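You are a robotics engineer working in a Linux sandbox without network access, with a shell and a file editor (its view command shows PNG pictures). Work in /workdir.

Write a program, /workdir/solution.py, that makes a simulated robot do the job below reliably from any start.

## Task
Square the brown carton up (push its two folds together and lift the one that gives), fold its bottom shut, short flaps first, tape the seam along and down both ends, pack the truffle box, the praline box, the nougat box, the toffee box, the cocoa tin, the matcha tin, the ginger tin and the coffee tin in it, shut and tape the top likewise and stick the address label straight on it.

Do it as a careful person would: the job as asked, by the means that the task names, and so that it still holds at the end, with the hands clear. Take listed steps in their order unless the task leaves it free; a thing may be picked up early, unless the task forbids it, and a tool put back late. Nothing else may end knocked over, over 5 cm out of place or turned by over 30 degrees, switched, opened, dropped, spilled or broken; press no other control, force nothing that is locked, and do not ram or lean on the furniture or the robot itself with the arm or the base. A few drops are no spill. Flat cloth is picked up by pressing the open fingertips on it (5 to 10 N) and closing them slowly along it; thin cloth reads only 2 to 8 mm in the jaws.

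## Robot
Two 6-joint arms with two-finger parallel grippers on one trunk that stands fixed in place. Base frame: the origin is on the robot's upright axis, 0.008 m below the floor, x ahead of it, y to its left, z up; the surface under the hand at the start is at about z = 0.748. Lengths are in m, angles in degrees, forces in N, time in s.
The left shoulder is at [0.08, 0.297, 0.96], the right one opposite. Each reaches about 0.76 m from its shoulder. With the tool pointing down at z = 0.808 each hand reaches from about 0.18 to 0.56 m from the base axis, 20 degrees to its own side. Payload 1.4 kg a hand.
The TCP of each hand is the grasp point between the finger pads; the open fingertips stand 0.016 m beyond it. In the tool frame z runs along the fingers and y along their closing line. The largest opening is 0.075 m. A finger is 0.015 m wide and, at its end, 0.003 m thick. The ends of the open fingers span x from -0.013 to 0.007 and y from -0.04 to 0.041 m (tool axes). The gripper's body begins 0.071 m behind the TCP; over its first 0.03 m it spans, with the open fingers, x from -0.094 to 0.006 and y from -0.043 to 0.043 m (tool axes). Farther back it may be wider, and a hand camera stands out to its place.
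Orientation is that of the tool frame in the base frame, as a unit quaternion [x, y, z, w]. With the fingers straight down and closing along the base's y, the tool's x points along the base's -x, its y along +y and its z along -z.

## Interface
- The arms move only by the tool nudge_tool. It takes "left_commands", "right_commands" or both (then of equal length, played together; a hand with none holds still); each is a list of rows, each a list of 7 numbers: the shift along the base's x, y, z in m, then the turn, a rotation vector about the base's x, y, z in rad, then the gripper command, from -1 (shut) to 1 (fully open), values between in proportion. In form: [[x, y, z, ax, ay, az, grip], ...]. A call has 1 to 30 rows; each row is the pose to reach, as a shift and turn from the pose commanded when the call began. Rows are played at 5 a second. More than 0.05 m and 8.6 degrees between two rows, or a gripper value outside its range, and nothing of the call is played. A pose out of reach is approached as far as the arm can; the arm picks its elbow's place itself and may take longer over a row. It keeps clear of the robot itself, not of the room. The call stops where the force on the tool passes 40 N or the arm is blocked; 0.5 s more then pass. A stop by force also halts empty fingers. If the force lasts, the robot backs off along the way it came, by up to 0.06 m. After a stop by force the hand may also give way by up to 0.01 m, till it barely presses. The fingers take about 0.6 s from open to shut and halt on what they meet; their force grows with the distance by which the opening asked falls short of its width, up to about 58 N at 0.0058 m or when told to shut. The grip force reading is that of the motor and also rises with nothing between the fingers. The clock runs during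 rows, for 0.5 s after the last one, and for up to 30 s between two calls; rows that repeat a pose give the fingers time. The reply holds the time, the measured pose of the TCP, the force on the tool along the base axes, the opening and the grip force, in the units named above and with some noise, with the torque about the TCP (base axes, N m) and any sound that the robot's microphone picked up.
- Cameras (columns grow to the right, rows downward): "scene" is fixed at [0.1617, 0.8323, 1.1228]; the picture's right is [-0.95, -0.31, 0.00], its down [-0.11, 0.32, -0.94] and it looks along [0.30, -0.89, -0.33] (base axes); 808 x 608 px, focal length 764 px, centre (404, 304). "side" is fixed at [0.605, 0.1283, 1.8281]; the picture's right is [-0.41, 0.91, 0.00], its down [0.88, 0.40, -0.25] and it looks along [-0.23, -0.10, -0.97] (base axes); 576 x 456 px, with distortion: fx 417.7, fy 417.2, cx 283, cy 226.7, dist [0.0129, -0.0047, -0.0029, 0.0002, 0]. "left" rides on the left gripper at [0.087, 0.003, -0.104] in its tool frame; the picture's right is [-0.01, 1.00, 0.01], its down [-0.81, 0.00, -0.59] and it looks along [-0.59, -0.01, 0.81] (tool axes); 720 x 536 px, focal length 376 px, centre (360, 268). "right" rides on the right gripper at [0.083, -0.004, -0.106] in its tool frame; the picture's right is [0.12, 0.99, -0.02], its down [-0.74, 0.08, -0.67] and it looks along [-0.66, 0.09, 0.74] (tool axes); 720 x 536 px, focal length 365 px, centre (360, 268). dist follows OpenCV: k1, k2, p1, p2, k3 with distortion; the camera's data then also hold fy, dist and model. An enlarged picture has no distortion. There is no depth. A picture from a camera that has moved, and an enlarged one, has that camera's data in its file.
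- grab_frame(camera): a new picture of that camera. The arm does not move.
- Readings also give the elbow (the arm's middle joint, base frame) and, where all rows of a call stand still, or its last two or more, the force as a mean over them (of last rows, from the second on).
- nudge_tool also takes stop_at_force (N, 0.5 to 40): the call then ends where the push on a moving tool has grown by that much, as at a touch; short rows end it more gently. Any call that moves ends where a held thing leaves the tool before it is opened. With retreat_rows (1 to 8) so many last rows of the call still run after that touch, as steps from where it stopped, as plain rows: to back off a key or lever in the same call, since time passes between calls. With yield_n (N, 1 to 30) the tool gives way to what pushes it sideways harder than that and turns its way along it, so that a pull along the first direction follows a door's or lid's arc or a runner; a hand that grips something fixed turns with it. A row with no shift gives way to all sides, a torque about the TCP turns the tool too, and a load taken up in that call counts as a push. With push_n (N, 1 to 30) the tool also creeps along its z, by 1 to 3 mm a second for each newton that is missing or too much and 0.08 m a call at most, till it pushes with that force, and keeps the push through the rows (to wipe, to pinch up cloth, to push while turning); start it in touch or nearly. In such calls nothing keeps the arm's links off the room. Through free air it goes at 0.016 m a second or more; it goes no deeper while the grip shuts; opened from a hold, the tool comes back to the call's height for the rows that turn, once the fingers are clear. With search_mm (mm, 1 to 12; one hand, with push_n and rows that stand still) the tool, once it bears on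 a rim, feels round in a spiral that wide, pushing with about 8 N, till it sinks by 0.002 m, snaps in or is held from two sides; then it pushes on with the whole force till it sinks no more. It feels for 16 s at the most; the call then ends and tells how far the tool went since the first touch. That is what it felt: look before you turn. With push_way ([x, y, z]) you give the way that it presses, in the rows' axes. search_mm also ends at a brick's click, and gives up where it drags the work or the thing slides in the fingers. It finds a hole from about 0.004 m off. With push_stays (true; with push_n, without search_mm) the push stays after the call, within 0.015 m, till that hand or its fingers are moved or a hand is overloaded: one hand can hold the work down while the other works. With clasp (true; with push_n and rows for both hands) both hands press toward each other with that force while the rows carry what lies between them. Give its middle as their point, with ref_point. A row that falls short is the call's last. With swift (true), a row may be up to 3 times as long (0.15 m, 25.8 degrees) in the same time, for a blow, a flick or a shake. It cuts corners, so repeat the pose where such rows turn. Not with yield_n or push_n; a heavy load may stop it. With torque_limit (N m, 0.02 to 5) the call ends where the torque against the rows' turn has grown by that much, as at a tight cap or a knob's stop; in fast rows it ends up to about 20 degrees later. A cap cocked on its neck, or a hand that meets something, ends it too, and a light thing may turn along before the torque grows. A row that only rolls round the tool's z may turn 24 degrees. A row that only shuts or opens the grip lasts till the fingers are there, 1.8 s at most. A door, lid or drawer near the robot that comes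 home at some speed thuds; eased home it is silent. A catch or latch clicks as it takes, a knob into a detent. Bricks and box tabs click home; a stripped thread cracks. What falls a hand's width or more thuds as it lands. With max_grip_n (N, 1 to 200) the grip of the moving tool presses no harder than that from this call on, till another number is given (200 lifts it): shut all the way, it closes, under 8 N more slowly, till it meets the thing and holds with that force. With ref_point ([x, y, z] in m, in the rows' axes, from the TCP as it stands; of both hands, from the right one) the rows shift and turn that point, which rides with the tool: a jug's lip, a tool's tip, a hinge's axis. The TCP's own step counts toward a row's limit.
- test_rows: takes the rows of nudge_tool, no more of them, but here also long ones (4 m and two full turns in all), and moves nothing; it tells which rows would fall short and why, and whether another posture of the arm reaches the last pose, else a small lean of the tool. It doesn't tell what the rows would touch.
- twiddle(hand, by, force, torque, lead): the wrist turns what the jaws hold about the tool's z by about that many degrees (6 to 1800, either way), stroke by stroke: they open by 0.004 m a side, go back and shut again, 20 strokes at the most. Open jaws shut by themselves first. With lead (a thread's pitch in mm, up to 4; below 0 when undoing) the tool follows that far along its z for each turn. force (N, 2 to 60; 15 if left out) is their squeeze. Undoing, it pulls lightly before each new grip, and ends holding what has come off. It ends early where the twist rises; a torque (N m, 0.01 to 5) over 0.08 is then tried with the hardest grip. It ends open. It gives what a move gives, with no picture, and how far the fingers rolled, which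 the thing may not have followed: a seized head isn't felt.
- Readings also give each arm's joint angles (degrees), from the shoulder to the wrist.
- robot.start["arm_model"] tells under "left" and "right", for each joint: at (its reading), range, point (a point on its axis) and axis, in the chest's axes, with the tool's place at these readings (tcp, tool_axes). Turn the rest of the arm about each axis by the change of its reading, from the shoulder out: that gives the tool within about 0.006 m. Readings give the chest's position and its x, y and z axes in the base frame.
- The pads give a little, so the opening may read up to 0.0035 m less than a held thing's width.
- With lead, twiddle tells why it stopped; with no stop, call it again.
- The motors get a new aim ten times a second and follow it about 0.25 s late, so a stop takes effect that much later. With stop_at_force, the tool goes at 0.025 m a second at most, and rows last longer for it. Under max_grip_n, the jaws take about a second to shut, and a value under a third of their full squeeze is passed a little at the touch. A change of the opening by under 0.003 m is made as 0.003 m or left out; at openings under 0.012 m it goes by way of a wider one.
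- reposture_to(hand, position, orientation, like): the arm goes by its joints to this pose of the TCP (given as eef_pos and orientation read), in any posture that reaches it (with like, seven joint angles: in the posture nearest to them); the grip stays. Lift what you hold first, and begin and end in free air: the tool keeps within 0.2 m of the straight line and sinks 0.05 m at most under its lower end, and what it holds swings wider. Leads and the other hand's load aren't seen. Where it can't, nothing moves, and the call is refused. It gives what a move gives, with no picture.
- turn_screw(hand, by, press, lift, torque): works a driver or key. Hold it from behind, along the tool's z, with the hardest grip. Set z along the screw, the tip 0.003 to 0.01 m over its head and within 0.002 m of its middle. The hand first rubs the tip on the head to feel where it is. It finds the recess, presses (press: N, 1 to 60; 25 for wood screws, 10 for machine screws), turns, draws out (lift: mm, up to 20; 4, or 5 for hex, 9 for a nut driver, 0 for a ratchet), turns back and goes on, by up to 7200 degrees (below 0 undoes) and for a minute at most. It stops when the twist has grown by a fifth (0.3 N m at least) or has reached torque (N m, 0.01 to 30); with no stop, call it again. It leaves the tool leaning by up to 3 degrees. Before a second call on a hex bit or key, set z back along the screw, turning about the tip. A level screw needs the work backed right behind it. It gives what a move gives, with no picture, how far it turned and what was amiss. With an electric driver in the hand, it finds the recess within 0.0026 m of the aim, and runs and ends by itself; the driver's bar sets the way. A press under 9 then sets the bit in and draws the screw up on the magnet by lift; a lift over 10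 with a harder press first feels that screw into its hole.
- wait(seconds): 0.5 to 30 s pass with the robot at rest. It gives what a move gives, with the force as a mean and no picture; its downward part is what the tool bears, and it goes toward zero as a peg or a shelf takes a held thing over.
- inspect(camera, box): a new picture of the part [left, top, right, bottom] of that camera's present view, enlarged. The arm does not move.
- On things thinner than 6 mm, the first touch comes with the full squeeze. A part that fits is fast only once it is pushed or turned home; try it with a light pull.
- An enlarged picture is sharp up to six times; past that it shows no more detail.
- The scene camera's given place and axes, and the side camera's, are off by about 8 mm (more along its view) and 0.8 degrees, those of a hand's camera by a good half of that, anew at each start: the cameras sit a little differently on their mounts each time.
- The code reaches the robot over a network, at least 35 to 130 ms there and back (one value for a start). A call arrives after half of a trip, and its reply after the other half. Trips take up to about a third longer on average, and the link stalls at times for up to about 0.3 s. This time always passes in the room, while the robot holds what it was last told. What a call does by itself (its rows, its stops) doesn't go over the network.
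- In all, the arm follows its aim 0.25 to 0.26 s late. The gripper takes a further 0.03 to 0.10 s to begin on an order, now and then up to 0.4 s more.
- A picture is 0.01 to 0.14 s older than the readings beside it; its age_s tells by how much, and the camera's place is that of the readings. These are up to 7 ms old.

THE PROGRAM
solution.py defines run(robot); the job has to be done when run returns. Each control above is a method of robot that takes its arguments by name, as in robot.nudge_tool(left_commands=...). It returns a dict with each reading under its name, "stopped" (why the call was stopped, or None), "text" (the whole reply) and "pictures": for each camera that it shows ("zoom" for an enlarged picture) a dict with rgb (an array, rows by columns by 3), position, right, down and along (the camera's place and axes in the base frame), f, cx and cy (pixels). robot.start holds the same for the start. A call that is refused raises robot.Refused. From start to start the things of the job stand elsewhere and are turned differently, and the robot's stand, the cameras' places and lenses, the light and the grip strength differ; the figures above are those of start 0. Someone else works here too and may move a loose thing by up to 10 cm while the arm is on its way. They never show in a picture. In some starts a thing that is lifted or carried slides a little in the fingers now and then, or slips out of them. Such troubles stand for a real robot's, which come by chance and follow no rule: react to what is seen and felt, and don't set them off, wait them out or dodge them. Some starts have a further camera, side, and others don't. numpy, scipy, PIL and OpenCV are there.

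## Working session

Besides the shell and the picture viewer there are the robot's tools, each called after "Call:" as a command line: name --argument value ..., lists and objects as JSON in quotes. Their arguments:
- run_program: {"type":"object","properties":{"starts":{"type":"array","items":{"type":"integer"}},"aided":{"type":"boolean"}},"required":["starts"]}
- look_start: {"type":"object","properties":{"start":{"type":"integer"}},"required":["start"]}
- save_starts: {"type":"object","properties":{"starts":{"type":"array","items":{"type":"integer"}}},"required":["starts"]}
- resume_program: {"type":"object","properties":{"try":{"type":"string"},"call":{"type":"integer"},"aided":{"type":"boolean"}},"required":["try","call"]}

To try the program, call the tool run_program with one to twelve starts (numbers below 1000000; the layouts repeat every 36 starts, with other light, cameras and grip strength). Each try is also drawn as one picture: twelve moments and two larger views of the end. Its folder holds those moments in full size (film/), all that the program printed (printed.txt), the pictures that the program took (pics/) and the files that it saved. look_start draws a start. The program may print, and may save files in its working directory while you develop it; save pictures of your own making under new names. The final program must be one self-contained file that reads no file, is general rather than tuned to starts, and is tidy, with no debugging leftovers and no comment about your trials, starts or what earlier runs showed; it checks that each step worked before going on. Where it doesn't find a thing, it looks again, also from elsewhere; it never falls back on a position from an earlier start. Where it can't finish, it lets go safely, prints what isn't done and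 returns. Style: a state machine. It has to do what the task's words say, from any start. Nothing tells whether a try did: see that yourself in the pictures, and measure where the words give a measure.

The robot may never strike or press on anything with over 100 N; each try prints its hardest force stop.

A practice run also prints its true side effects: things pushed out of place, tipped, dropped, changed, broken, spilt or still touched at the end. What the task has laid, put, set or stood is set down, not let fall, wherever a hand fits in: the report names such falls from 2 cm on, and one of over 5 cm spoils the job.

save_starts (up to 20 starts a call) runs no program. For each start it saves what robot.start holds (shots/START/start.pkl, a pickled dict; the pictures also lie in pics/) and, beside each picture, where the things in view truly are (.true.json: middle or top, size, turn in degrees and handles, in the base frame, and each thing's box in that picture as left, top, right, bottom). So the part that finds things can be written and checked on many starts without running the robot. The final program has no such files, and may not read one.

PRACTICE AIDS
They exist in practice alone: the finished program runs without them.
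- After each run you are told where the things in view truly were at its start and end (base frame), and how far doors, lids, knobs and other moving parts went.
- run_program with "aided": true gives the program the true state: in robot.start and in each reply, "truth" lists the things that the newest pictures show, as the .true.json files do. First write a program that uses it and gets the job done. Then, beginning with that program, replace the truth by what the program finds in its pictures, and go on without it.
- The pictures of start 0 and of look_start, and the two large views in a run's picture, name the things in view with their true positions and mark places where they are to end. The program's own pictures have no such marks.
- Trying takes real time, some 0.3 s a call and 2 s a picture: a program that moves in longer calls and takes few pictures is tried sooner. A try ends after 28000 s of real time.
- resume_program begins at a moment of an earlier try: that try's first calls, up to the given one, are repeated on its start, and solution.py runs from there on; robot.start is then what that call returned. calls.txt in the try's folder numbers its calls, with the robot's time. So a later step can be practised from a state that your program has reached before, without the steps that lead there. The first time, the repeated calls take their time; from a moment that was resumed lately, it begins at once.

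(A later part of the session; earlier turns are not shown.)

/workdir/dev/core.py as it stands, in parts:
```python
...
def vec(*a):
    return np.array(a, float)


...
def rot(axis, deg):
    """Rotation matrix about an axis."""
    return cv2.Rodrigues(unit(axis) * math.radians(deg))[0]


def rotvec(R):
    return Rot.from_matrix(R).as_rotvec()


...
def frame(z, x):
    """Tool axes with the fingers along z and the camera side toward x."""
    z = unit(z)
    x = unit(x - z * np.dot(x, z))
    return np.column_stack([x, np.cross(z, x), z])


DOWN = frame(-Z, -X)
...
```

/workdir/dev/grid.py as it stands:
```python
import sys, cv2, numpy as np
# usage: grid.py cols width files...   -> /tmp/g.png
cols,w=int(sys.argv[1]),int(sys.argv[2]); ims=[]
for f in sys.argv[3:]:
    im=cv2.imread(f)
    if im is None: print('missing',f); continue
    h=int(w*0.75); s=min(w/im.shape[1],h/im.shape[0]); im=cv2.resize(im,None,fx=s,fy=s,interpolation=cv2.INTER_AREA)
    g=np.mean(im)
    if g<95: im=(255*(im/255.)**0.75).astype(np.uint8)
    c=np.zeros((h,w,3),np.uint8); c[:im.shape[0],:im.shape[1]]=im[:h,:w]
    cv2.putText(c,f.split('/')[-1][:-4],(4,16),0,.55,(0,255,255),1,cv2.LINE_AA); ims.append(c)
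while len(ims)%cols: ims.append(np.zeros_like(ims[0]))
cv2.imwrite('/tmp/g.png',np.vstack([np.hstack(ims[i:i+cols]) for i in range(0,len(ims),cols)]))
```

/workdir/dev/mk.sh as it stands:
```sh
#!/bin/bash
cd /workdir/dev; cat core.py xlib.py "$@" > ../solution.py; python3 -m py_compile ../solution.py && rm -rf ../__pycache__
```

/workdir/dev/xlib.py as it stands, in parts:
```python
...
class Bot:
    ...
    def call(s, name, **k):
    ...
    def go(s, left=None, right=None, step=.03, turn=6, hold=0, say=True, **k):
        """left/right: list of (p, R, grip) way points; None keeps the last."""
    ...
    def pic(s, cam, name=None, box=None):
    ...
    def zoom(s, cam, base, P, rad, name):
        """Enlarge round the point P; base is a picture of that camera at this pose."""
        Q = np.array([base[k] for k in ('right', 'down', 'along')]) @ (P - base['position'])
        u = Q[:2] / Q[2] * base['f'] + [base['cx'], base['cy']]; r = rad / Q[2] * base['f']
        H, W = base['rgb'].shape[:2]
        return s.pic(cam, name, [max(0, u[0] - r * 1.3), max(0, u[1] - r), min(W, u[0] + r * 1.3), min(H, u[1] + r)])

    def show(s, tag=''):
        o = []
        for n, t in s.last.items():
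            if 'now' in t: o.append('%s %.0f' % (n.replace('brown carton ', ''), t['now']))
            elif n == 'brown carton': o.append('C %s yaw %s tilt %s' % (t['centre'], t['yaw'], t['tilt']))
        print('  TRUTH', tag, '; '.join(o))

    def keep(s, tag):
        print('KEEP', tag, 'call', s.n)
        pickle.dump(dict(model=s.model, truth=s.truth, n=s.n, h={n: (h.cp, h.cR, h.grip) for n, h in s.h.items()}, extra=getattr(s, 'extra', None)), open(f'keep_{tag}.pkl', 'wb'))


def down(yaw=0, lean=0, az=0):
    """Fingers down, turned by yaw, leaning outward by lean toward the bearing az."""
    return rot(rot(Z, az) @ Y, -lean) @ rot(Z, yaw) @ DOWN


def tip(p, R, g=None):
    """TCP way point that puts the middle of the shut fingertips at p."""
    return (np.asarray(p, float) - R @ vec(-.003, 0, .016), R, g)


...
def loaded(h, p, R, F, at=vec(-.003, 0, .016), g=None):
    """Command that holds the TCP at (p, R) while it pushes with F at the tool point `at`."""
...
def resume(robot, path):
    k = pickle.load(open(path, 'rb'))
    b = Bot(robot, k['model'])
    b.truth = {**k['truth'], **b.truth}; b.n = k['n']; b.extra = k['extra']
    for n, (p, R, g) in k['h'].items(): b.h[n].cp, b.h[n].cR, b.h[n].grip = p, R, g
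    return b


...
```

Call:
resume_program --try "runs/009_start0" --call 22 --aided true

```text
start 0: the program ran to its end; ended at 70 s after 26 calls; force stops 0; side effects: order carton left is still touched; picture: runs/010_start0/film.png
truly, at the start (base frame, m): brown carton middle [0.387, 0.045, 0.749], turned -89.0 degrees; truffle box middle [0.423, 0.257, 0.766], turned -152.0 degrees; brown carton inside top [0.343, 0.044, 0.831], turned -89.0 degrees; praline box middle [0.328, 0.382, 0.766], turned 79.0 degrees; nougat box middle [0.602, 0.26, 0.766], turned 83.0 degrees; toffee box middle [0.51, 0.197, 0.766], turned -107.0 degrees; cocoa tin middle [0.322, 0.272, 0.766], turned 84.0 degrees; matcha tin middle [0.476, 0.336, 0.766], turned -6.0 degrees; ginger tin middle [0.392, 0.38, 0.766], turned 173.0 degrees; coffee tin middle [0.311, 0.206, 0.766], turned 79.0 degrees; address label middle [0.366, -0.559, 0.823], turned -68.0 degrees; brown carton back bottom flap middle [0.3, -0.117, 0.759], turned to 0.0 degrees (shut 90.0, open 0.0); brown carton front bottom flap middle [0.296, 0.043, 0.749], turned to 0.0 degrees (shut 90.0, open 0.0); brown carton left bottom flap middle [0.299, 0.078, 0.756], turned to 0.0 degrees (shut 90.0, open 0.0); brown carton back wall middle [0.391, -0.115, 0.759], turned to 178.0 degrees (shut 90.0, open 0.0); brown carton left wall middle [0.387, 0.08, 0.756], turned to 2.0 degrees (shut 90.0, open 0.0)
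truly, at the end (base frame, m): brown carton middle [0.391, 0.04, 0.751], turned -90.0 degrees; truffle box middle [0.423, 0.257, 0.766], turned -152.0 degrees; brown carton inside top [0.346, 0.039, 0.832], turned -90.0 degrees; praline box middle [0.328, 0.382, 0.766], turned 79.0 degrees; nougat box middle [0.602, 0.26, 0.766], turned 83.0 degrees; toffee box middle [0.51, 0.197, 0.766], turned -107.0 degrees; cocoa tin middle [0.322, 0.272, 0.766], turned 84.0 degrees; matcha tin middle [0.476, 0.336, 0.766], turned -6.0 degrees; ginger tin middle [0.392, 0.38, 0.766], turned 173.0 degrees; coffee tin middle [0.311, 0.206, 0.766], turned 79.0 degrees; address label middle [0.366, -0.559, 0.823], turned -68.0 degrees; brown carton left wall middle [0.391, 0.089, 0.799], turned to 33.5 degrees (shut 90.0, open 0.0); brown carton back wall middle [0.391, -0.094, 0.841], turned to 146.5 degrees (shut 90.0, open 0.0); brown carton left bottom flap middle [0.303, 0.088, 0.799], turned to 0.0 degrees (shut 90.0, open 0.0); brown carton left top flap middle [0.478, 0.089, 0.799], turned to 0.0 degrees (shut 90.0, open 0.0); brown carton right wall middle [0.391, -0.144, 0.793], turned to 33.5 degrees (shut 90.0, open 0.0)
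truly, parts that move: brown carton back bottom flap turns from 90 (shut) to 0 (open) degrees: 0 at the start, 0 to 0 on the way, 0 at the end; brown carton front bottom flap turns from 90 (shut) to 0 (open) degrees: 0 at the start, 0 to 0 on the way, 0 at the end; brown carton left bottom flap turns from 90 (shut) to 0 (open) degrees: 0 at the start, 0 to 0 on the way, 0 at the end; brown carton back wall turns from 90 (shut) to 0 (open) degrees: 178 at the start, 88 to 178 on the way, 146.5 at the end; brown carton left wall turns from 90 (shut) to 0 (open) degrees: 2 at the start, 2 to 92.1 on the way, 33.5 at the end; brown carton right wall turns from 90 (shut) to 0 (open) degrees: 2 at the start, 2 to 92 on the way, 33.5 at the end; brown carton right bottom flap turns from 90 (shut) to 0 (open) degrees: -0 at the start, -0 to -0 on the way, -0 at the end; brown carton left top flap turns from 90 (shut) to 0 (open) degrees: 0 at the start, 0 to 0 on the way, 0 at the end
  TRUTH 15 C [0.391, 0.042, 0.749] yaw -90.0 tilt 0; left wall 15; right wall 15; left bottom flap 0; right bottom flap -0; back wall 165
  TRUTH 30 C [0.392, 0.042, 0.75] yaw -90.0 tilt 0; left wall 29; right wall 29; left bottom flap 0; back wall 151; left top flap 0
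  TRUTH 45 C [0.391, 0.042, 0.749] yaw -90.0 tilt 0; left wall 45; right wall 45; left bottom flap 0; left top flap 0; back wall 135
#30 l [0.3866 0.1653 0.7618] e [ 0 13 -5] F [-1.9  2.9  0.3] w0.0
#30 r [ 0.3854 -0.1592  0.9039] e [ -1 -14  -3] F [-3.1 -4.   0.1] w0.0
  TRUTH 60 C [0.391, 0.042, 0.75] yaw -90.0 tilt 0; left wall 59; right wall 59; left bottom flap 0; left top flap 0; back wall 121
#32 l [0.3873 0.167  0.7614] e [ 1 10 -4] F [-1.2  0.9 -0.3] w0.0
#32 r [ 0.3854 -0.12    0.9212] e [-1 -9  3] F [-2.7 -3.6 -0.1] w0.0
  TRUTH 75 C [0.392, 0.043, 0.75] yaw -90.0 tilt 0; left wall 75; right wall 75; left bottom flap 0; left top flap 0; back wall 105
#34 l [0.3873 0.1672 0.7615] e [ 1  9 -3] F [-0.9  1.6 -0.2] w0.0
#34 r [ 0.3852 -0.0761  0.9284] e [-1 -5  9] F [-2.3 -1.9  3.2] w0.0
  TRUTH 90 C [0.392, 0.043, 0.751] yaw -90.0 tilt 1; left wall 90; right wall 90; left bottom flap 0; left top flap 0; back wall 90
KEEP sq call 35
#36 r [ 0.385  -0.0719  0.9289] e [ 0 -1 10] F [ 0.2 -1.8  4.2] w0.0
  TRUTH over C [0.392, 0.043, 0.751] yaw -90.0 tilt 1; left wall 92; right wall 92; left bottom flap 0; left top flap 0; back wall 88
  TRUTH released C [0.391, 0.04, 0.75] yaw -90.0 tilt 0; left wall 34; back wall 146; left bottom flap 0; left top flap 0; right wall 34
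#40 r [ 0.3843 -0.0431  0.9191] e [-1 -2  1] F [-3.2 -2.  -0.7] w0.0
  TRUTH over C [0.391, 0.04, 0.75] yaw -90.0 tilt 0; left wall 34; back wall 146; left bottom flap 0; back bottom flap 0; left top flap 0
  TRUTH released C [0.391, 0.04, 0.751] yaw -90.0 tilt 1; left wall 34; back wall 146; left bottom flap 0; right wall 34; left top flap 0
#44 r [ 0.3868 -0.0123  0.9203] e [ 2 -1  2] F [-4.3 -2.9 -1.3] w0.0
  TRUTH over C [0.391, 0.04, 0.751] yaw -90.0 tilt 1; left wall 34; back wall 146; left bottom flap 0; left top flap 0; back bottom flap 0
  TRUTH released C [0.391, 0.04, 0.751] yaw -90.0 tilt 1; left wall 34; back wall 146; left bottom flap 0; left top flap 0; right wall 34
```

```bash
cd /workdir/dev && cat > e8.py <<'E'

def run(robot):
    b=resume(robot,'/workdir/runs/010_start0/keep_sq.pkl')
    RR=rot(X,24)@DOWN
    p=b.Rh.p.copy()
    b.pic('side','s0')
    b.go(left=[(vec(.387,.19,.80),None),(vec(.36,.36,.92),rot(X,-20)@DOWN)],say=False)
    b.pic('scene','s1'); b.show()
    def arc(a,r=.152): return p+vec(0,-.16*math.cos(math.radians(a)),r*math.sin(math.radians(a))-.16)
    b.go(right=[(arc(a),RR) for a in (95,100,105,110,115,120,125)],step=.008,hold=2)
    b.pic('scene','o1'); b.show('over')
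    b.keep('over')
    for a in (110,100,90,80):
        b.go(right=[(arc(a,.16),RR)],step=.008,hold=2)
        b.pic('scene',f'o{a}'); b.show(a)
    b.go(right=[(arc(80,.2),RR)],step=.008,hold=5)
    b.pic('scene','r1'); b.show('rel')
    b.call('wait',seconds=20)
    b.pic('scene','r2'); b.show('later')
E
./mk.sh e8.py
```

```text
(no output)
```

Call:
resume_program --try "runs/010_start0" --call 35 --aided true

```text
start 0: the program ran to its end; ended at 80 s after 17 calls; force stops 0; side effects: none; picture: runs/011_start0/film.png
truly, at the start (base frame, m): brown carton middle [0.387, 0.045, 0.749], turned -89.0 degrees; truffle box middle [0.423, 0.257, 0.766], turned -152.0 degrees; brown carton inside top [0.343, 0.044, 0.831], turned -89.0 degrees; praline box middle [0.328, 0.382, 0.766], turned 79.0 degrees; nougat box middle [0.602, 0.26, 0.766], turned 83.0 degrees; toffee box middle [0.51, 0.197, 0.766], turned -107.0 degrees; cocoa tin middle [0.322, 0.272, 0.766], turned 84.0 degrees; matcha tin middle [0.476, 0.336, 0.766], turned -6.0 degrees; ginger tin middle [0.392, 0.38, 0.766], turned 173.0 degrees; coffee tin middle [0.311, 0.206, 0.766], turned 79.0 degrees; address label middle [0.366, -0.559, 0.823], turned -68.0 degrees; brown carton back bottom flap middle [0.3, -0.117, 0.759], turned to 0.0 degrees (shut 90.0, open 0.0); brown carton front bottom flap middle [0.296, 0.043, 0.749], turned to 0.0 degrees (shut 90.0, open 0.0); brown carton left bottom flap middle [0.299, 0.078, 0.756], turned to 0.0 degrees (shut 90.0, open 0.0); brown carton back wall middle [0.391, -0.115, 0.759], turned to 178.0 degrees (shut 90.0, open 0.0); brown carton left wall middle [0.387, 0.08, 0.756], turned to 2.0 degrees (shut 90.0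, open 0.0)
truly, at the end (base frame, m): brown carton middle [0.393, 0.095, 0.749], turned -89.0 degrees; truffle box middle [0.423, 0.257, 0.766], turned -152.0 degrees; brown carton inside top [0.349, 0.095, 0.831], turned -89.0 degrees; praline box middle [0.328, 0.382, 0.766], turned 79.0 degrees; nougat box middle [0.602, 0.26, 0.766], turned 83.0 degrees; toffee box middle [0.511, 0.237, 0.766], turned -90.0 degrees; cocoa tin middle [0.323, 0.279, 0.766], turned 81.0 degrees; matcha tin middle [0.476, 0.336, 0.766], turned -6.0 degrees; ginger tin middle [0.392, 0.38, 0.766], turned 173.0 degrees; coffee tin middle [0.311, 0.234, 0.766], turned 82.0 degrees; address label middle [0.366, -0.559, 0.823], turned -68.0 degrees; brown carton back wall middle [0.395, -0.044, 0.831], turned to 150.8 degrees (shut 90.0, open 0.0); brown carton back bottom flap middle [0.304, -0.046, 0.831], turned to 0.0 degrees (shut 90.0, open 0.0); brown carton right wall middle [0.396, -0.091, 0.789], turned to 29.2 degrees (shut 90.0, open 0.0); brown carton back top flap middle [0.487, -0.043, 0.831], turned to 0.0 degrees (shut 90.0, open 0.0); brown carton right bottom flap middle [0.308, -0.092, 0.789], turned to -0.0 degrees (shut 90.0, open 0.0)
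truly, parts that move: brown carton back bottom flap turns from 90 (shut) to 0 (open) degrees: 0 at the start, 0 to 0 on the way, 0 at the end; brown carton front bottom flap turns from 90 (shut) to 0 (open) degrees: 0 at the start, 0 to 0 on the way, 0 at the end; brown carton left bottom flap turns from 90 (shut) to 0 (open) degrees: 0 at the start, 0 to 0 on the way, 0 at the end; brown carton back wall turns from 90 (shut) to 0 (open) degrees: 178 at the start, 89.5 to 178 on the way, 150.8 at the end; brown carton left wall turns from 90 (shut) to 0 (open) degrees: 2 at the start, 2 to 90.5 on the way, 90.5 at the end; brown carton right wall turns from 90 (shut) to 0 (open) degrees: 2 at the start, 2 to 90.5 on the way, 29.2 at the end; brown carton right bottom flap turns from 90 (shut) to 0 (open) degrees: -0 at the start, -0 to -0 on the way, -0 at the end; brown carton left top flap turns from 90 (shut) to 0 (open) degrees: 0 at the start, 0 to 0 on the way, 0 at the end
  TRUTH  C [0.393, 0.095, 0.749] yaw -89.0 tilt 0; back wall 151; back bottom flap 0; right wall 29; back top flap 0; right bottom flap -0
#39 r [0.3843 0.0142 0.8944] e [-1 -2  1] F [-3.2 -2.4 -0.3] w0.0
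  TRUTH over C [0.393, 0.095, 0.749] yaw -89.0 tilt 0; back wall 151; back bottom flap 0; back top flap 0; right wall 29; right bottom flap -0
KEEP over call 40
#41 r [ 0.3869 -0.0202  0.9148] e [ 2  1 -4] F [ 2.3  1.3 -0.4] w0.0
  TRUTH 110 C [0.393, 0.095, 0.749] yaw -89.0 tilt 0; back wall 151; back bottom flap 0; back top flap 0; right wall 29; right bottom flap -0
#43 r [ 0.3867 -0.0468  0.9232] e [ 2  1 -3] F [3.  1.8 0.1] w0.0
  TRUTH 100 C [0.393, 0.095, 0.749] yaw -89.0 tilt 0; back wall 151; back bottom flap 0; back top flap 0; right wall 29; right bottom flap -0
#45 r [ 0.3862 -0.0743  0.9261] e [ 1  2 -2] F [3.1 1.4 0.3] w0.0
  TRUTH 90 C [0.393, 0.095, 0.749] yaw -89.0 tilt 0; back wall 151; back bottom flap 0; right wall 29; back top flap 0; right bottom flap -0
#47 r [ 0.3862 -0.1022  0.9234] e [ 1  1 -3] F [2.9 1.4 0.1] w0.0
  TRUTH 80 C [0.393, 0.095, 0.749] yaw -89.0 tilt 0; back wall 151; right wall 29; back bottom flap 0; back top flap 0; right bottom flap -0
#49 r [ 0.3842 -0.1033  0.96  ] e [-1  0 -5] F [-0.2  0.2 -1.2] w0.0
  TRUTH rel C [0.393, 0.095, 0.749] yaw -89.0 tilt 0; back wall 151; back bottom flap 0; right wall 29; back top flap 0; right bottom flap -0
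  TRUTH later C [0.393, 0.095, 0.749] yaw -89.0 tilt 0; back wall 151; back bottom flap 0; right wall 29; back top flap 0; right bottom flap -0
```

```bash
cd /workdir/runs; cd $(ls -d * | tail -1); python3 ../../dev/grid.py 4 400 s0.png s1.png o1.png r2.png
```

```text
(no output)
```

View /tmp/g.png

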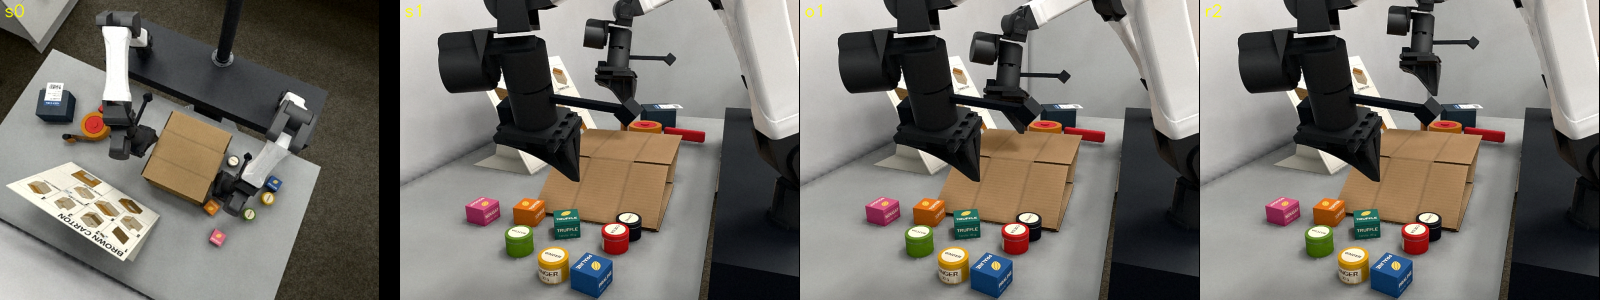

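```bash
cd /workdir
cd /workdir/dev && python3 - <<'E'
from core import *
import json
np.set_printoptions(precision=4,suppress=True)
c={k:np.array(v) for k,v in json.load(open('../runs/002_start1/pics/002_zoom.json')).items()}
im=cv2.imread('../runs/002_start1/gun.png')
# rectify on the plane of the roll's top, in the gun's frame
def rect(z):
    g=np.mgrid[0:420,0:800].astype(float); u=(g[1]-400)*.00045; v=-(g[0]-210)*.00045
    P=np.stack([u,v,0*u],-1)@rot(Z,-4).T+[.495,-.345,z]
    Q=(P-c['position'])@np.array([c['right'],c['down'],c['along']]).T
    o=cv2.remap(im,(Q[...,0]/Q[...,2]*c['f']+c['cx']).astype('f'),(Q[...,1]/Q[...,2]*c['f']+c['cy']).astype('f'),cv2.INTER_CUBIC)
    return (255*(o/255.)**.6).astype(np.uint8)
o=rect(.739+.054)
for i in range(-16,17,2):
    x=int(400+i*.01/.00045); cv2.line(o,(x,0),(x,8),(0,0,0)); cv2.putText(o,str(i),(x-6,20),0,.35,(0,0,0))
for i in range(-8,9,2):
    y=int(210-i*.01/.00045); cv2.line(o,(0,y),(8,y),(0,0,0)); cv2.putText(o,str(i),(10,y+4),0,.35,(0,0,0))
cv2.imwrite('/tmp/g.png',cv2.resize(o,None,fx=1.5,fy=1.5,interpolation=cv2.INTER_CUBIC))
E
```

```text
(no output)
```

View /tmp/g.png

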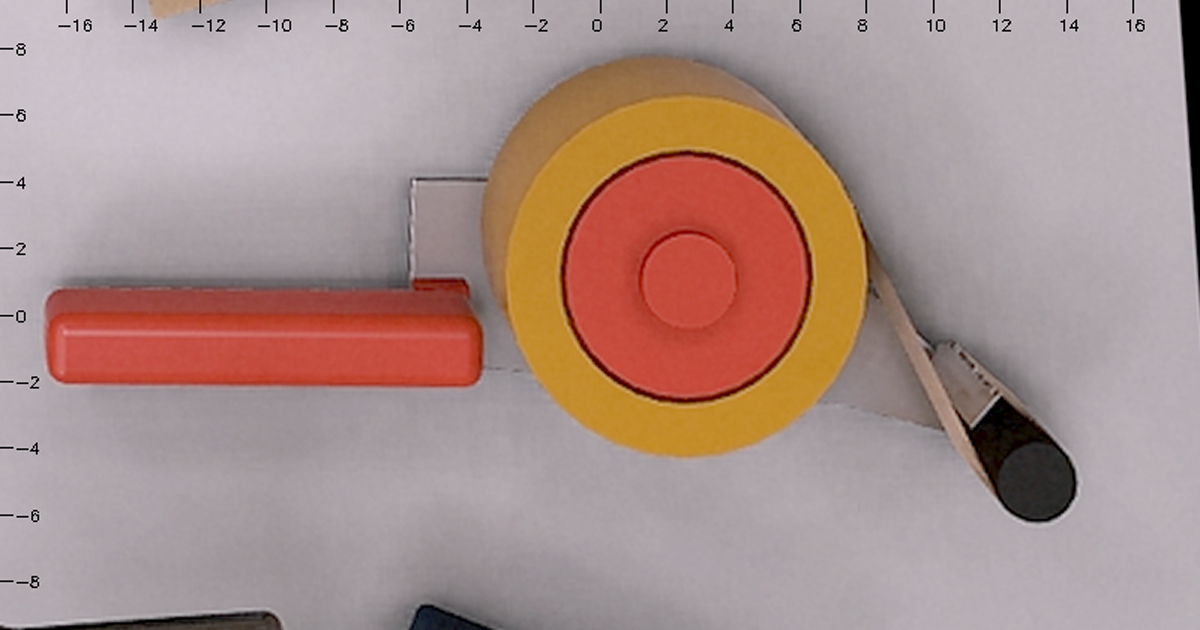

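```bash
cd /workdir/dev
cat >> xlib.py <<'E'


ROLLER = vec(.1422, -.052, 0)


def gun_grasp(lean, gx=-.06):
    """TCP pose in the gun's frame."""
    return vec(gx, -.0165, 0), rot(Y, -lean) @ DOWN


def gun_at(P, t, phi, grasp, n=-Z):
    c, s = math.cos(math.radians(phi)), math.sin(math.radians(phi))
    gx, gy = c * n + s * t, s * n - c * t
    G = np.column_stack([gx, gy, np.cross(gx, gy)])
    return P + G @ (grasp[0] - ROLLER), G @ grasp[1]
E
cat > e9.py <<'E'

def run(robot):
    b=Bot(robot); zt=.748
    sc=robot.start['pictures']['scene']; sd=robot.start['pictures']['side']
    G=rot(Z,-11); c=vec(.37,-.36,zt+.029); gr=gun_grasp(30)
    p,R=c+G@gr[0],G@gr[1]
    b.go(right=[(vec(.29,-.36,.93),down(-11,15),1),(p-R[:,2]*.08,R)],left=[tip((.39,.11,.85),down(0),-1)],say=False)
    b.pic('right','g0')
    b.go(right=[(p,R)],left=[tip((.39,.11,.742),down(0))],hold=2,step=.015)
    b.go(right=[(p,R,-1)],hold=4)
    b.pic('right','g1')
    b.go(right=[(p+Z*.12,R)],hold=4,step=.015)
    b.pic('right','g2'); b.pic('scene','g3'); print(b.last.get('red tape gun'))
    b.keep('held')
    t=-rot(Z,20)@X
    P=vec(.50,-.10,zt+.012+.0115)
    b.go(right=[gun_at(P+Z*.10,t,-70,gr),gun_at(P+Z*.05,t,-20,gr)],hold=2,step=.02,turn=4)
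    b.pic('scene','g4'); b.pic('right','g5'); print(b.last.get('red tape gun'), np.degrees(b.Rh.q))
    b.keep('over')
    for dz in (.02,.01,0,-.01,-.02):
        b.go(right=[gun_at(P+Z*dz,t,-20,gr)],hold=3,step=.005)
    b.zoom('scene',sc,P+t*.05,.09,'z0')
    b.keep('touch')
    for s in (.04,.10):
        b.go(right=[gun_at(P-Z*.02+t*s,t,-20,gr)],hold=3,step=.005)
        b.zoom('scene',sc,P+t*.05,.09,f'z{s}')
    b.keep('rolled')
E
./mk.sh e9.py
```

```text
(no output)
```

Call:
run_program --starts '[0]' --aided true

```text
start 0: the program ran to its end; ended at 40 s after 23 calls; force stops 0; side effects: none; picture: runs/012_start0/film.png
truly, at the start (base frame, m): brown carton middle [0.387, 0.045, 0.749], turned -89.0 degrees; truffle box middle [0.423, 0.257, 0.766], turned -152.0 degrees; brown carton inside top [0.343, 0.044, 0.831], turned -89.0 degrees; praline box middle [0.328, 0.382, 0.766], turned 79.0 degrees; nougat box middle [0.602, 0.26, 0.766], turned 83.0 degrees; toffee box middle [0.51, 0.197, 0.766], turned -107.0 degrees; cocoa tin middle [0.322, 0.272, 0.766], turned 84.0 degrees; matcha tin middle [0.476, 0.336, 0.766], turned -6.0 degrees; ginger tin middle [0.392, 0.38, 0.766], turned 173.0 degrees; coffee tin middle [0.311, 0.206, 0.766], turned 79.0 degrees; address label middle [0.366, -0.559, 0.823], turned -68.0 degrees; brown carton back bottom flap middle [0.3, -0.117, 0.759], turned to 0.0 degrees (shut 90.0, open 0.0); brown carton front bottom flap middle [0.296, 0.043, 0.749], turned to 0.0 degrees (shut 90.0, open 0.0); brown carton left bottom flap middle [0.299, 0.078, 0.756], turned to 0.0 degrees (shut 90.0, open 0.0); brown carton back wall middle [0.391, -0.115, 0.759], turned to 178.0 degrees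 (shut 90.0, open 0.0); brown carton left wall middle [0.387, 0.08, 0.756], turned to 2.0 degrees (shut 90.0, open 0.0)
truly, at the end (base frame, m): brown carton middle [0.388, 0.059, 0.75], turned -86.0 degrees; truffle box middle [0.423, 0.257, 0.766], turned -152.0 degrees; brown carton inside top [0.344, 0.055, 0.832], turned -86.0 degrees; praline box middle [0.328, 0.382, 0.766], turned 79.0 degrees; nougat box middle [0.602, 0.26, 0.766], turned 83.0 degrees; toffee box middle [0.51, 0.205, 0.766], turned -108.0 degrees; cocoa tin middle [0.322, 0.272, 0.766], turned 84.0 degrees; matcha tin middle [0.476, 0.336, 0.766], turned -6.0 degrees; ginger tin middle [0.392, 0.38, 0.766], turned 173.0 degrees; coffee tin middle [0.311, 0.206, 0.766], turned 79.0 degrees; address label middle [0.366, -0.559, 0.823], turned -68.0 degrees; brown carton left wall middle [0.385, 0.094, 0.757], turned to 2.0 degrees (shut 90.0, open 0.0); brown carton left top flap middle [0.473, 0.1, 0.756], turned to 0.3 degrees (shut 90.0, open 0.0); brown carton left bottom flap middle [0.298, 0.088, 0.756], turned to 0.4 degrees (shut 90.0, open 0.0); brown carton front top flap middle [0.479, 0.065, 0.75], turned to 0.1 degrees (shut 90.0, open 0.0); brown carton front bottom flap middle [0.297, 0.052, 0.75], turned to -0.0 degrees (shut 90.0, open 0.0)
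truly, parts that move: brown carton back bottom flap turns from 90 (shut) to 0 (open) degrees: 0 at the start, 0 to 0 on the way, 0 at the end; brown carton front bottom flap turns from 90 (shut) to 0 (open) degrees: 0 at the start, 0 to 0 on the way, -0 at the end; brown carton left bottom flap turns from 90 (shut) to 0 (open) degrees: 0 at the start, 0 to 0.4 on the way, 0.4 at the end; brown carton back wall turns from 90 (shut) to 0 (open) degrees: 178 at the start, 178 to 178 on the way, 178 at the end; brown carton left wall turns from 90 (shut) to 0 (open) degrees: 2 at the start, 2 to 2 on the way, 2 at the end; brown carton left top flap turns from 90 (shut) to 0 (open) degrees: 0 at the start, 0 to 0.3 on the way, 0.3 at the end; brown carton front top flap turns from 90 (shut) to 0 (open) degrees: 0 at the start, 0 to 0.1 on the way, 0.1 at the end
  !! 3 None ["right hand out of reach, approached as far as the arm can: row 5 (row 5: the arm would meet the robot's body; short by 0.011 m and 0.0 degrees)"]
#3 l [0.3873 0.1083 0.8026] e [ 0 -2 45] F [-2.7  1.   1.7] w0.0
#3 r [ 0.2879 -0.3609  0.814 ] e [-20   4  37] F [-0.8  0.2  0.3] w74.9
  !! 4 None ["right hand out of reach, approached as far as the arm can: row 1 (row 1: the arm would meet the robot's body; short by 0.021 m and 0.0 degrees)"]
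#4 r [ 0.2868 -0.3616  0.8135] e [-21   3  36] F [-0.9  0.   2.7] w21.2
#6 r [ 0.3008 -0.3636  0.8867] e [ -7   1 -10] F [-0.2 -0.4 -4.3] w21.2
{'name': 'red tape gun', 'centre': [0.372, -0.36, 0.824], 'size': [0.307, 0.125, 0.058], 'yaw': -12.0, 'tilt': 20, 'foot_top_z': [0.742, 0.905], 'handles': [[0.282, -0.359, 0.856]]}
KEEP held call 8
  !! 9 stopped in row 9 (right hand): the held thing left the tool; the commanded pose is now the measured one ['stopped in row 9 (right hand): the held thing left the tool; the commanded pose is now the measured one']
#9 r [ 0.3177 -0.2853  0.9228] e [-149 -173 -101] F [-0.3  0.6  0.8] w0.0
None [-16.4  -5.9 128.1  43.5  59.3   3.2]
KEEP over call 11
#14 r [ 0.4656 -0.1139  0.9943] e [-1 -2  1] F [-2.9  0.3 -0.4] w0.0
#15 r [ 0.4667 -0.1135  0.9869] e [ 0 -1  3] F [ 0.5 -0.3  1. ] w0.0
#16 r [ 0.4662 -0.1129  0.9757] e [ 0 -1  2] F [ 0.7 -0.8  1.2] w0.0
#17 r [ 0.4665 -0.1132  0.9662] e [ 0 -1  3] F [-0.2 -0.5  0.8] w0.0
#18 r [ 0.4663 -0.1132  0.9554] e [ 0 -1  2] F [ 0.3 -0.2  0.7] w0.0
KEEP touch call 19
#20 r [ 0.4282 -0.1251  0.9521] e [-1  1 -2] F [ 3.8 -0.  -0.4] w0.0
#22 r [ 0.3727 -0.1456  0.9535] e [0 1 0] F [ 1.9  0.  -0.4] w0.0
KEEP rolled call 23
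```

```bash
cd /workdir/runs; cd $(ls -d * | tail -1); python3 ../../dev/grid.py 4 450 g0.png g1.png g2.png g3.png g4.png z0.png z0.04.png z0.1.png
```

```text
(no output)
```

View /tmp/g.png

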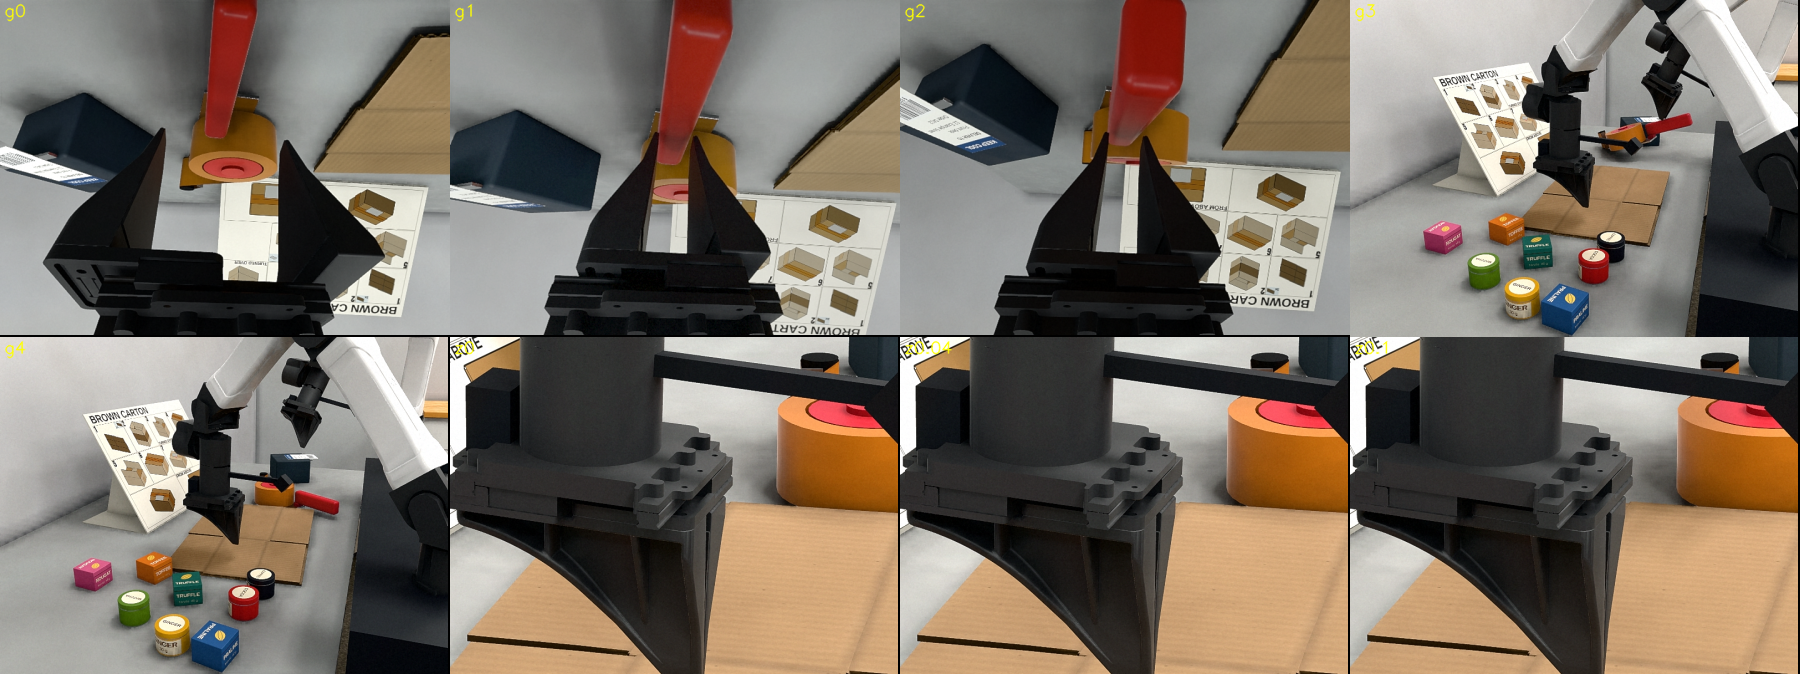

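```bash
cd /workdir/dev && cat > e9.py <<'E'

def run(robot):
    b=Bot(robot); zt=.731
    sc=robot.start['pictures']['scene']; sd=robot.start['pictures']['side']
    b.go(right=[(vec(.35,-.33,.93),down(0,5),1)],say=False)
    b.pic('right')
    g=b.truth['red tape gun']; print(g)
    h=b.Rh
    def ok(p,R):
        r=b.call('test_rows',right_commands=[[*map(float,vec(.45,-.3,p[2])-h.cp),*map(float,rotvec(R@h.cR.T)),1],[*map(float,p-h.cp),*map(float,rotvec(R@h.cR.T)),1]])
        return 'fall short' not in r['text'], r['text']
    for z,l in ((.76,0),(.76,15),(.76,30),(.76,45),(.82,0),(.88,0),(.88,30)):
        o,t=ok(vec(.1,-.3,z),down(0,l)); print(z,l,t[30:130])
    G=rot(Z,g['yaw']); c=np.array(g['centre']); gr=gun_grasp(20,-.065)
    p,R=c+G@gr[0]-Z*.002,G@gr[1]
    b.go(right=[(p-R[:,2]*.08,R)],left=[tip((.475,.11,.85),down(0),-1)],say=False)
    b.go(right=[(p,R)],left=[tip((.475,.11,.725),down(0))],hold=2,step=.015)
    b.go(right=[(p,R,-1)],hold=4)
    b.pic('right','g1')
    b.go(right=[(p+Z*.12,R)],hold=4,step=.015)
    b.pic('right','g2'); b.pic('scene','g3'); print(b.last.get('red tape gun'))
    b.keep('held')
    t=-rot(Z,20)@X
    P=vec(.56,-.10,zt+.012+.0115)
    b.go(right=[gun_at(P+Z*.10,t,-70,gr),gun_at(P+Z*.05,t,-20,gr)],hold=2,step=.02,turn=4)
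    b.pic('scene','g4'); b.pic('right','g5'); print(b.last.get('red tape gun'), np.degrees(b.Rh.q))
    b.keep('over')
    for dz in (.01,-.005,-.02):
        b.go(right=[gun_at(P+Z*dz,t,-20,gr)],hold=3,step=.005)
    b.zoom('scene',sc,P+t*.05,.09,'z0')
    b.keep('touch')
    for s in (.04,.10):
        b.go(right=[gun_at(P-Z*.02+t*s,t,-20,gr)],hold=3,step=.005)
        b.zoom('scene',sc,P+t*.05,.09,f'z{s}')
    b.keep('rolled')
E
./mk.sh e9.py
```

```text
(no output)
```

Call:
run_program --starts '[6]' --aided true

```text
start 6: the program crashed; ended at 15 s after 16 calls; force stops 0; side effects: order carton left is still touched; order gun is still touched; picture: runs/013_start6/film.png
truly, at the start (base frame, m): brown carton middle [0.475, 0.042, 0.732], turned -93.0 degrees; truffle box middle [0.379, 0.253, 0.749], turned 99.0 degrees; brown carton inside top [0.43, 0.044, 0.814], turned -93.0 degrees; praline box middle [0.463, 0.225, 0.749], turned 119.0 degrees; nougat box middle [0.461, 0.377, 0.749], turned 124.0 degrees; toffee box middle [0.684, 0.054, 0.749], turned 64.0 degrees; cocoa tin middle [0.732, 0.276, 0.749], turned -48.0 degrees; matcha tin middle [0.421, 0.498, 0.749], turned -51.0 degrees; ginger tin middle [0.646, 0.256, 0.749], turned -78.0 degrees; coffee tin middle [0.509, 0.304, 0.749], turned 39.0 degrees; address label middle [0.41, -0.497, 0.806], turned -57.0 degrees; brown carton back bottom flap middle [0.375, -0.113, 0.742], turned to 0.0 degrees (shut 90.0, open 0.0); brown carton front bottom flap middle [0.383, 0.046, 0.732], turned to 0.0 degrees (shut 90.0, open 0.0); brown carton right bottom flap middle [0.377, -0.148, 0.735], turned to -0.0 degrees (shut 90.0, open 0.0); brown carton left bottom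 flap middle [0.389, 0.081, 0.739], turned to 0.0 degrees (shut 90.0, open 0.0); brown carton back wall middle [0.467, -0.118, 0.742], turned to 178.0 degrees (shut 90.0, open 0.0)
truly, at the end (base frame, m): brown carton middle [0.475, 0.042, 0.732], turned -93.0 degrees; truffle box middle [0.379, 0.253, 0.749], turned 99.0 degrees; brown carton inside top [0.43, 0.044, 0.814], turned -93.0 degrees; praline box middle [0.463, 0.225, 0.749], turned 119.0 degrees; nougat box middle [0.461, 0.377, 0.749], turned 124.0 degrees; toffee box middle [0.684, 0.054, 0.749], turned 64.0 degrees; cocoa tin middle [0.732, 0.276, 0.749], turned -48.0 degrees; matcha tin middle [0.421, 0.498, 0.749], turned -51.0 degrees; ginger tin middle [0.646, 0.256, 0.749], turned -78.0 degrees; coffee tin middle [0.509, 0.304, 0.749], turned 39.0 degrees; address label middle [0.41, -0.497, 0.806], turned -57.0 degrees; brown carton left wall middle [0.476, 0.077, 0.739], turned to 2.0 degrees (shut 90.0, open 0.0); red tape gun middle [0.542, -0.307, 0.852], turned -15.0 degrees; brown carton left bottom flap middle [0.389, 0.081, 0.739], turned to 0.0 degrees (shut 90.0, open 0.0); brown carton left top flap middle [0.564, 0.073, 0.739], turned to 0.0 degrees (shut 90.0, open 0.0); brown carton front bottom flap middle [0.383, 0.046, 0.732], turned to 0.0 degrees (shut 90.0, open 0.0)
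truly, parts that move: brown carton back bottom flap turns from 90 (shut) to 0 (open) degrees: 0 at the start, 0 to 0 on the way, 0 at the end; brown carton front bottom flap turns from 90 (shut) to 0 (open) degrees: 0 at the start, 0 to 0 on the way, 0 at the end; brown carton right bottom flap turns from 90 (shut) to 0 (open) degrees: -0 at the start, -0 to -0 on the way, -0 at the end; brown carton left bottom flap turns from 90 (shut) to 0 (open) degrees: 0 at the start, 0 to 0 on the way, 0 at the end; brown carton back wall turns from 90 (shut) to 0 (open) degrees: 178 at the start, 178 to 178 on the way, 178 at the end; brown carton right wall turns from 90 (shut) to 0 (open) degrees: 2 at the start, 2 to 2 on the way, 2 at the end; brown carton left wall turns from 90 (shut) to 0 (open) degrees: 2 at the start, 2 to 2 on the way, 2 at the end; brown carton left top flap turns from 90 (shut) to 0 (open) degrees: 0 at the start, 0 to 0 on the way, 0 at the end
{'name': 'red tape gun', 'centre': [0.561, -0.307, 0.76], 'size': [0.307, 0.125, 0.058], 'yaw': -13.0, 'tilt': 0, 'foot_top_z': [0.731, 0.789], 'handles': [[0.466, -0.303, 0.76]]}
0.76 0 ow 2 (row 2: the arm would meet the robot's body; short by 0.106 m and 0.0 degrees; no clear posture
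0.76 15 ow 2 (row 2: the arm would meet the robot's body; short by 0.194 m and 0.0 degrees; no clear posture
0.76 30 ow 2 (row 2: the arm would meet the robot's body; short by 0.215 m and 0.0 degrees; no clear posture
0.76 45 ow 2 (row 2: the arm would meet the robot's body; short by 0.22 m and 0.0 degrees; no clear posture 
0.82 0 ow 2 (row 2: the arm would meet the robot's body; short by 0.128 m and 0.0 degrees; no clear posture
0.88 0 ow 2 (row 2: the arm would meet the robot's body; short by 0.121 m and 0.0 degrees; no clear posture
0.88 30 ow 2 (row 2: the arm would meet the robot's body; short by 0.176 m and 0.0 degrees; no clear posture
#11 l [0.4747 0.111  0.7551] e [ 3  1 14] F [ 1.6 -0.4  6. ] w0.0
#11 r [ 0.4941 -0.3078  0.7599] e [0 1 2] F [-2.6  0.2  0.8] w74.9
#12 r [ 0.4935 -0.3084  0.7595] e [0 0 1] F [-1.8  0.5  0.7] w21.8
#14 r [ 0.4762 -0.3086  0.8581] e [-18   0 -20] F [-0.4 -0.1 -5.4] w21.8
{'name': 'red tape gun', 'centre': [0.542, -0.307, 0.852], 'size': [0.307, 0.125, 0.058], 'yaw': -15.0, 'tilt': 5, 'foot_top_z': [0.809, 0.894], 'handles': [[0.448, -0.3, 0.859]]}
KEEP held call 16
Traceback (most recent call last):
  File "solution.py", line 275, in run
    b.go(right=[gun_at(P+Z*.10,t,-70,gr),gun_at(P+Z*.05,t,-20,gr)],hold=2,step=.02,turn=4)
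    ~~~~^^^^^^^^^^^^^^^^^^^^^^^^^^^^^^^^^^^^^^^^^^^^^^^^^^^^^^^^^^^^^^^^^^^^^^^^^^^^^^^^^^
  File "solution.py", line 154, in go
    if e > .002: raise RuntimeError(f'{n} row {j}/{N} out of reach {p} {e:.3f} q {np.degrees(q)}')
                 ^^^^^^^^^^^^^^^^^^^^^^^^^^^^^^^^^^^^^^^^^^^^^^^^^^^^^^^^^^^^^^^^^^^^^^^^^^^^^^^^^
RuntimeError: right row 30/38 out of reach [ 0.4723 -0.1319  0.9911] 0.017 q [ 0.4644 56.5231 54.9943 88.     16.68   25.548 ]
```

```bash
cd /workdir/runs; cd $(ls -d * | tail -1); python3 ../../dev/grid.py 4 450 g1.png g2.png g3.png g4.png g5.png z0.png z0.04.png z0.1.png
```

```text
missing g4.png
missing g5.png
missing z0.png
missing z0.04.png
missing z0.1.png[ WARN:0@0.052] global loadsave.cpp:275 findDecoder imread_('g4.png'): can't open/read file: check file path/integrity
[ WARN:0@0.052] global loadsave.cpp:275 findDecoder imread_('g5.png'): can't open/read file: check file path/integrity
[ WARN:0@0.052] global loadsave.cpp:275 findDecoder imread_('z0.png'): can't open/read file: check file path/integrity
[ WARN:0@0.052] global loadsave.cpp:275 findDecoder imread_('z0.04.png'): can't open/read file: check file path/integrity
[ WARN:0@0.052] global loadsave.cpp:275 findDecoder imread_('z0.1.png'): can't open/read file: check file path/integrity
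```

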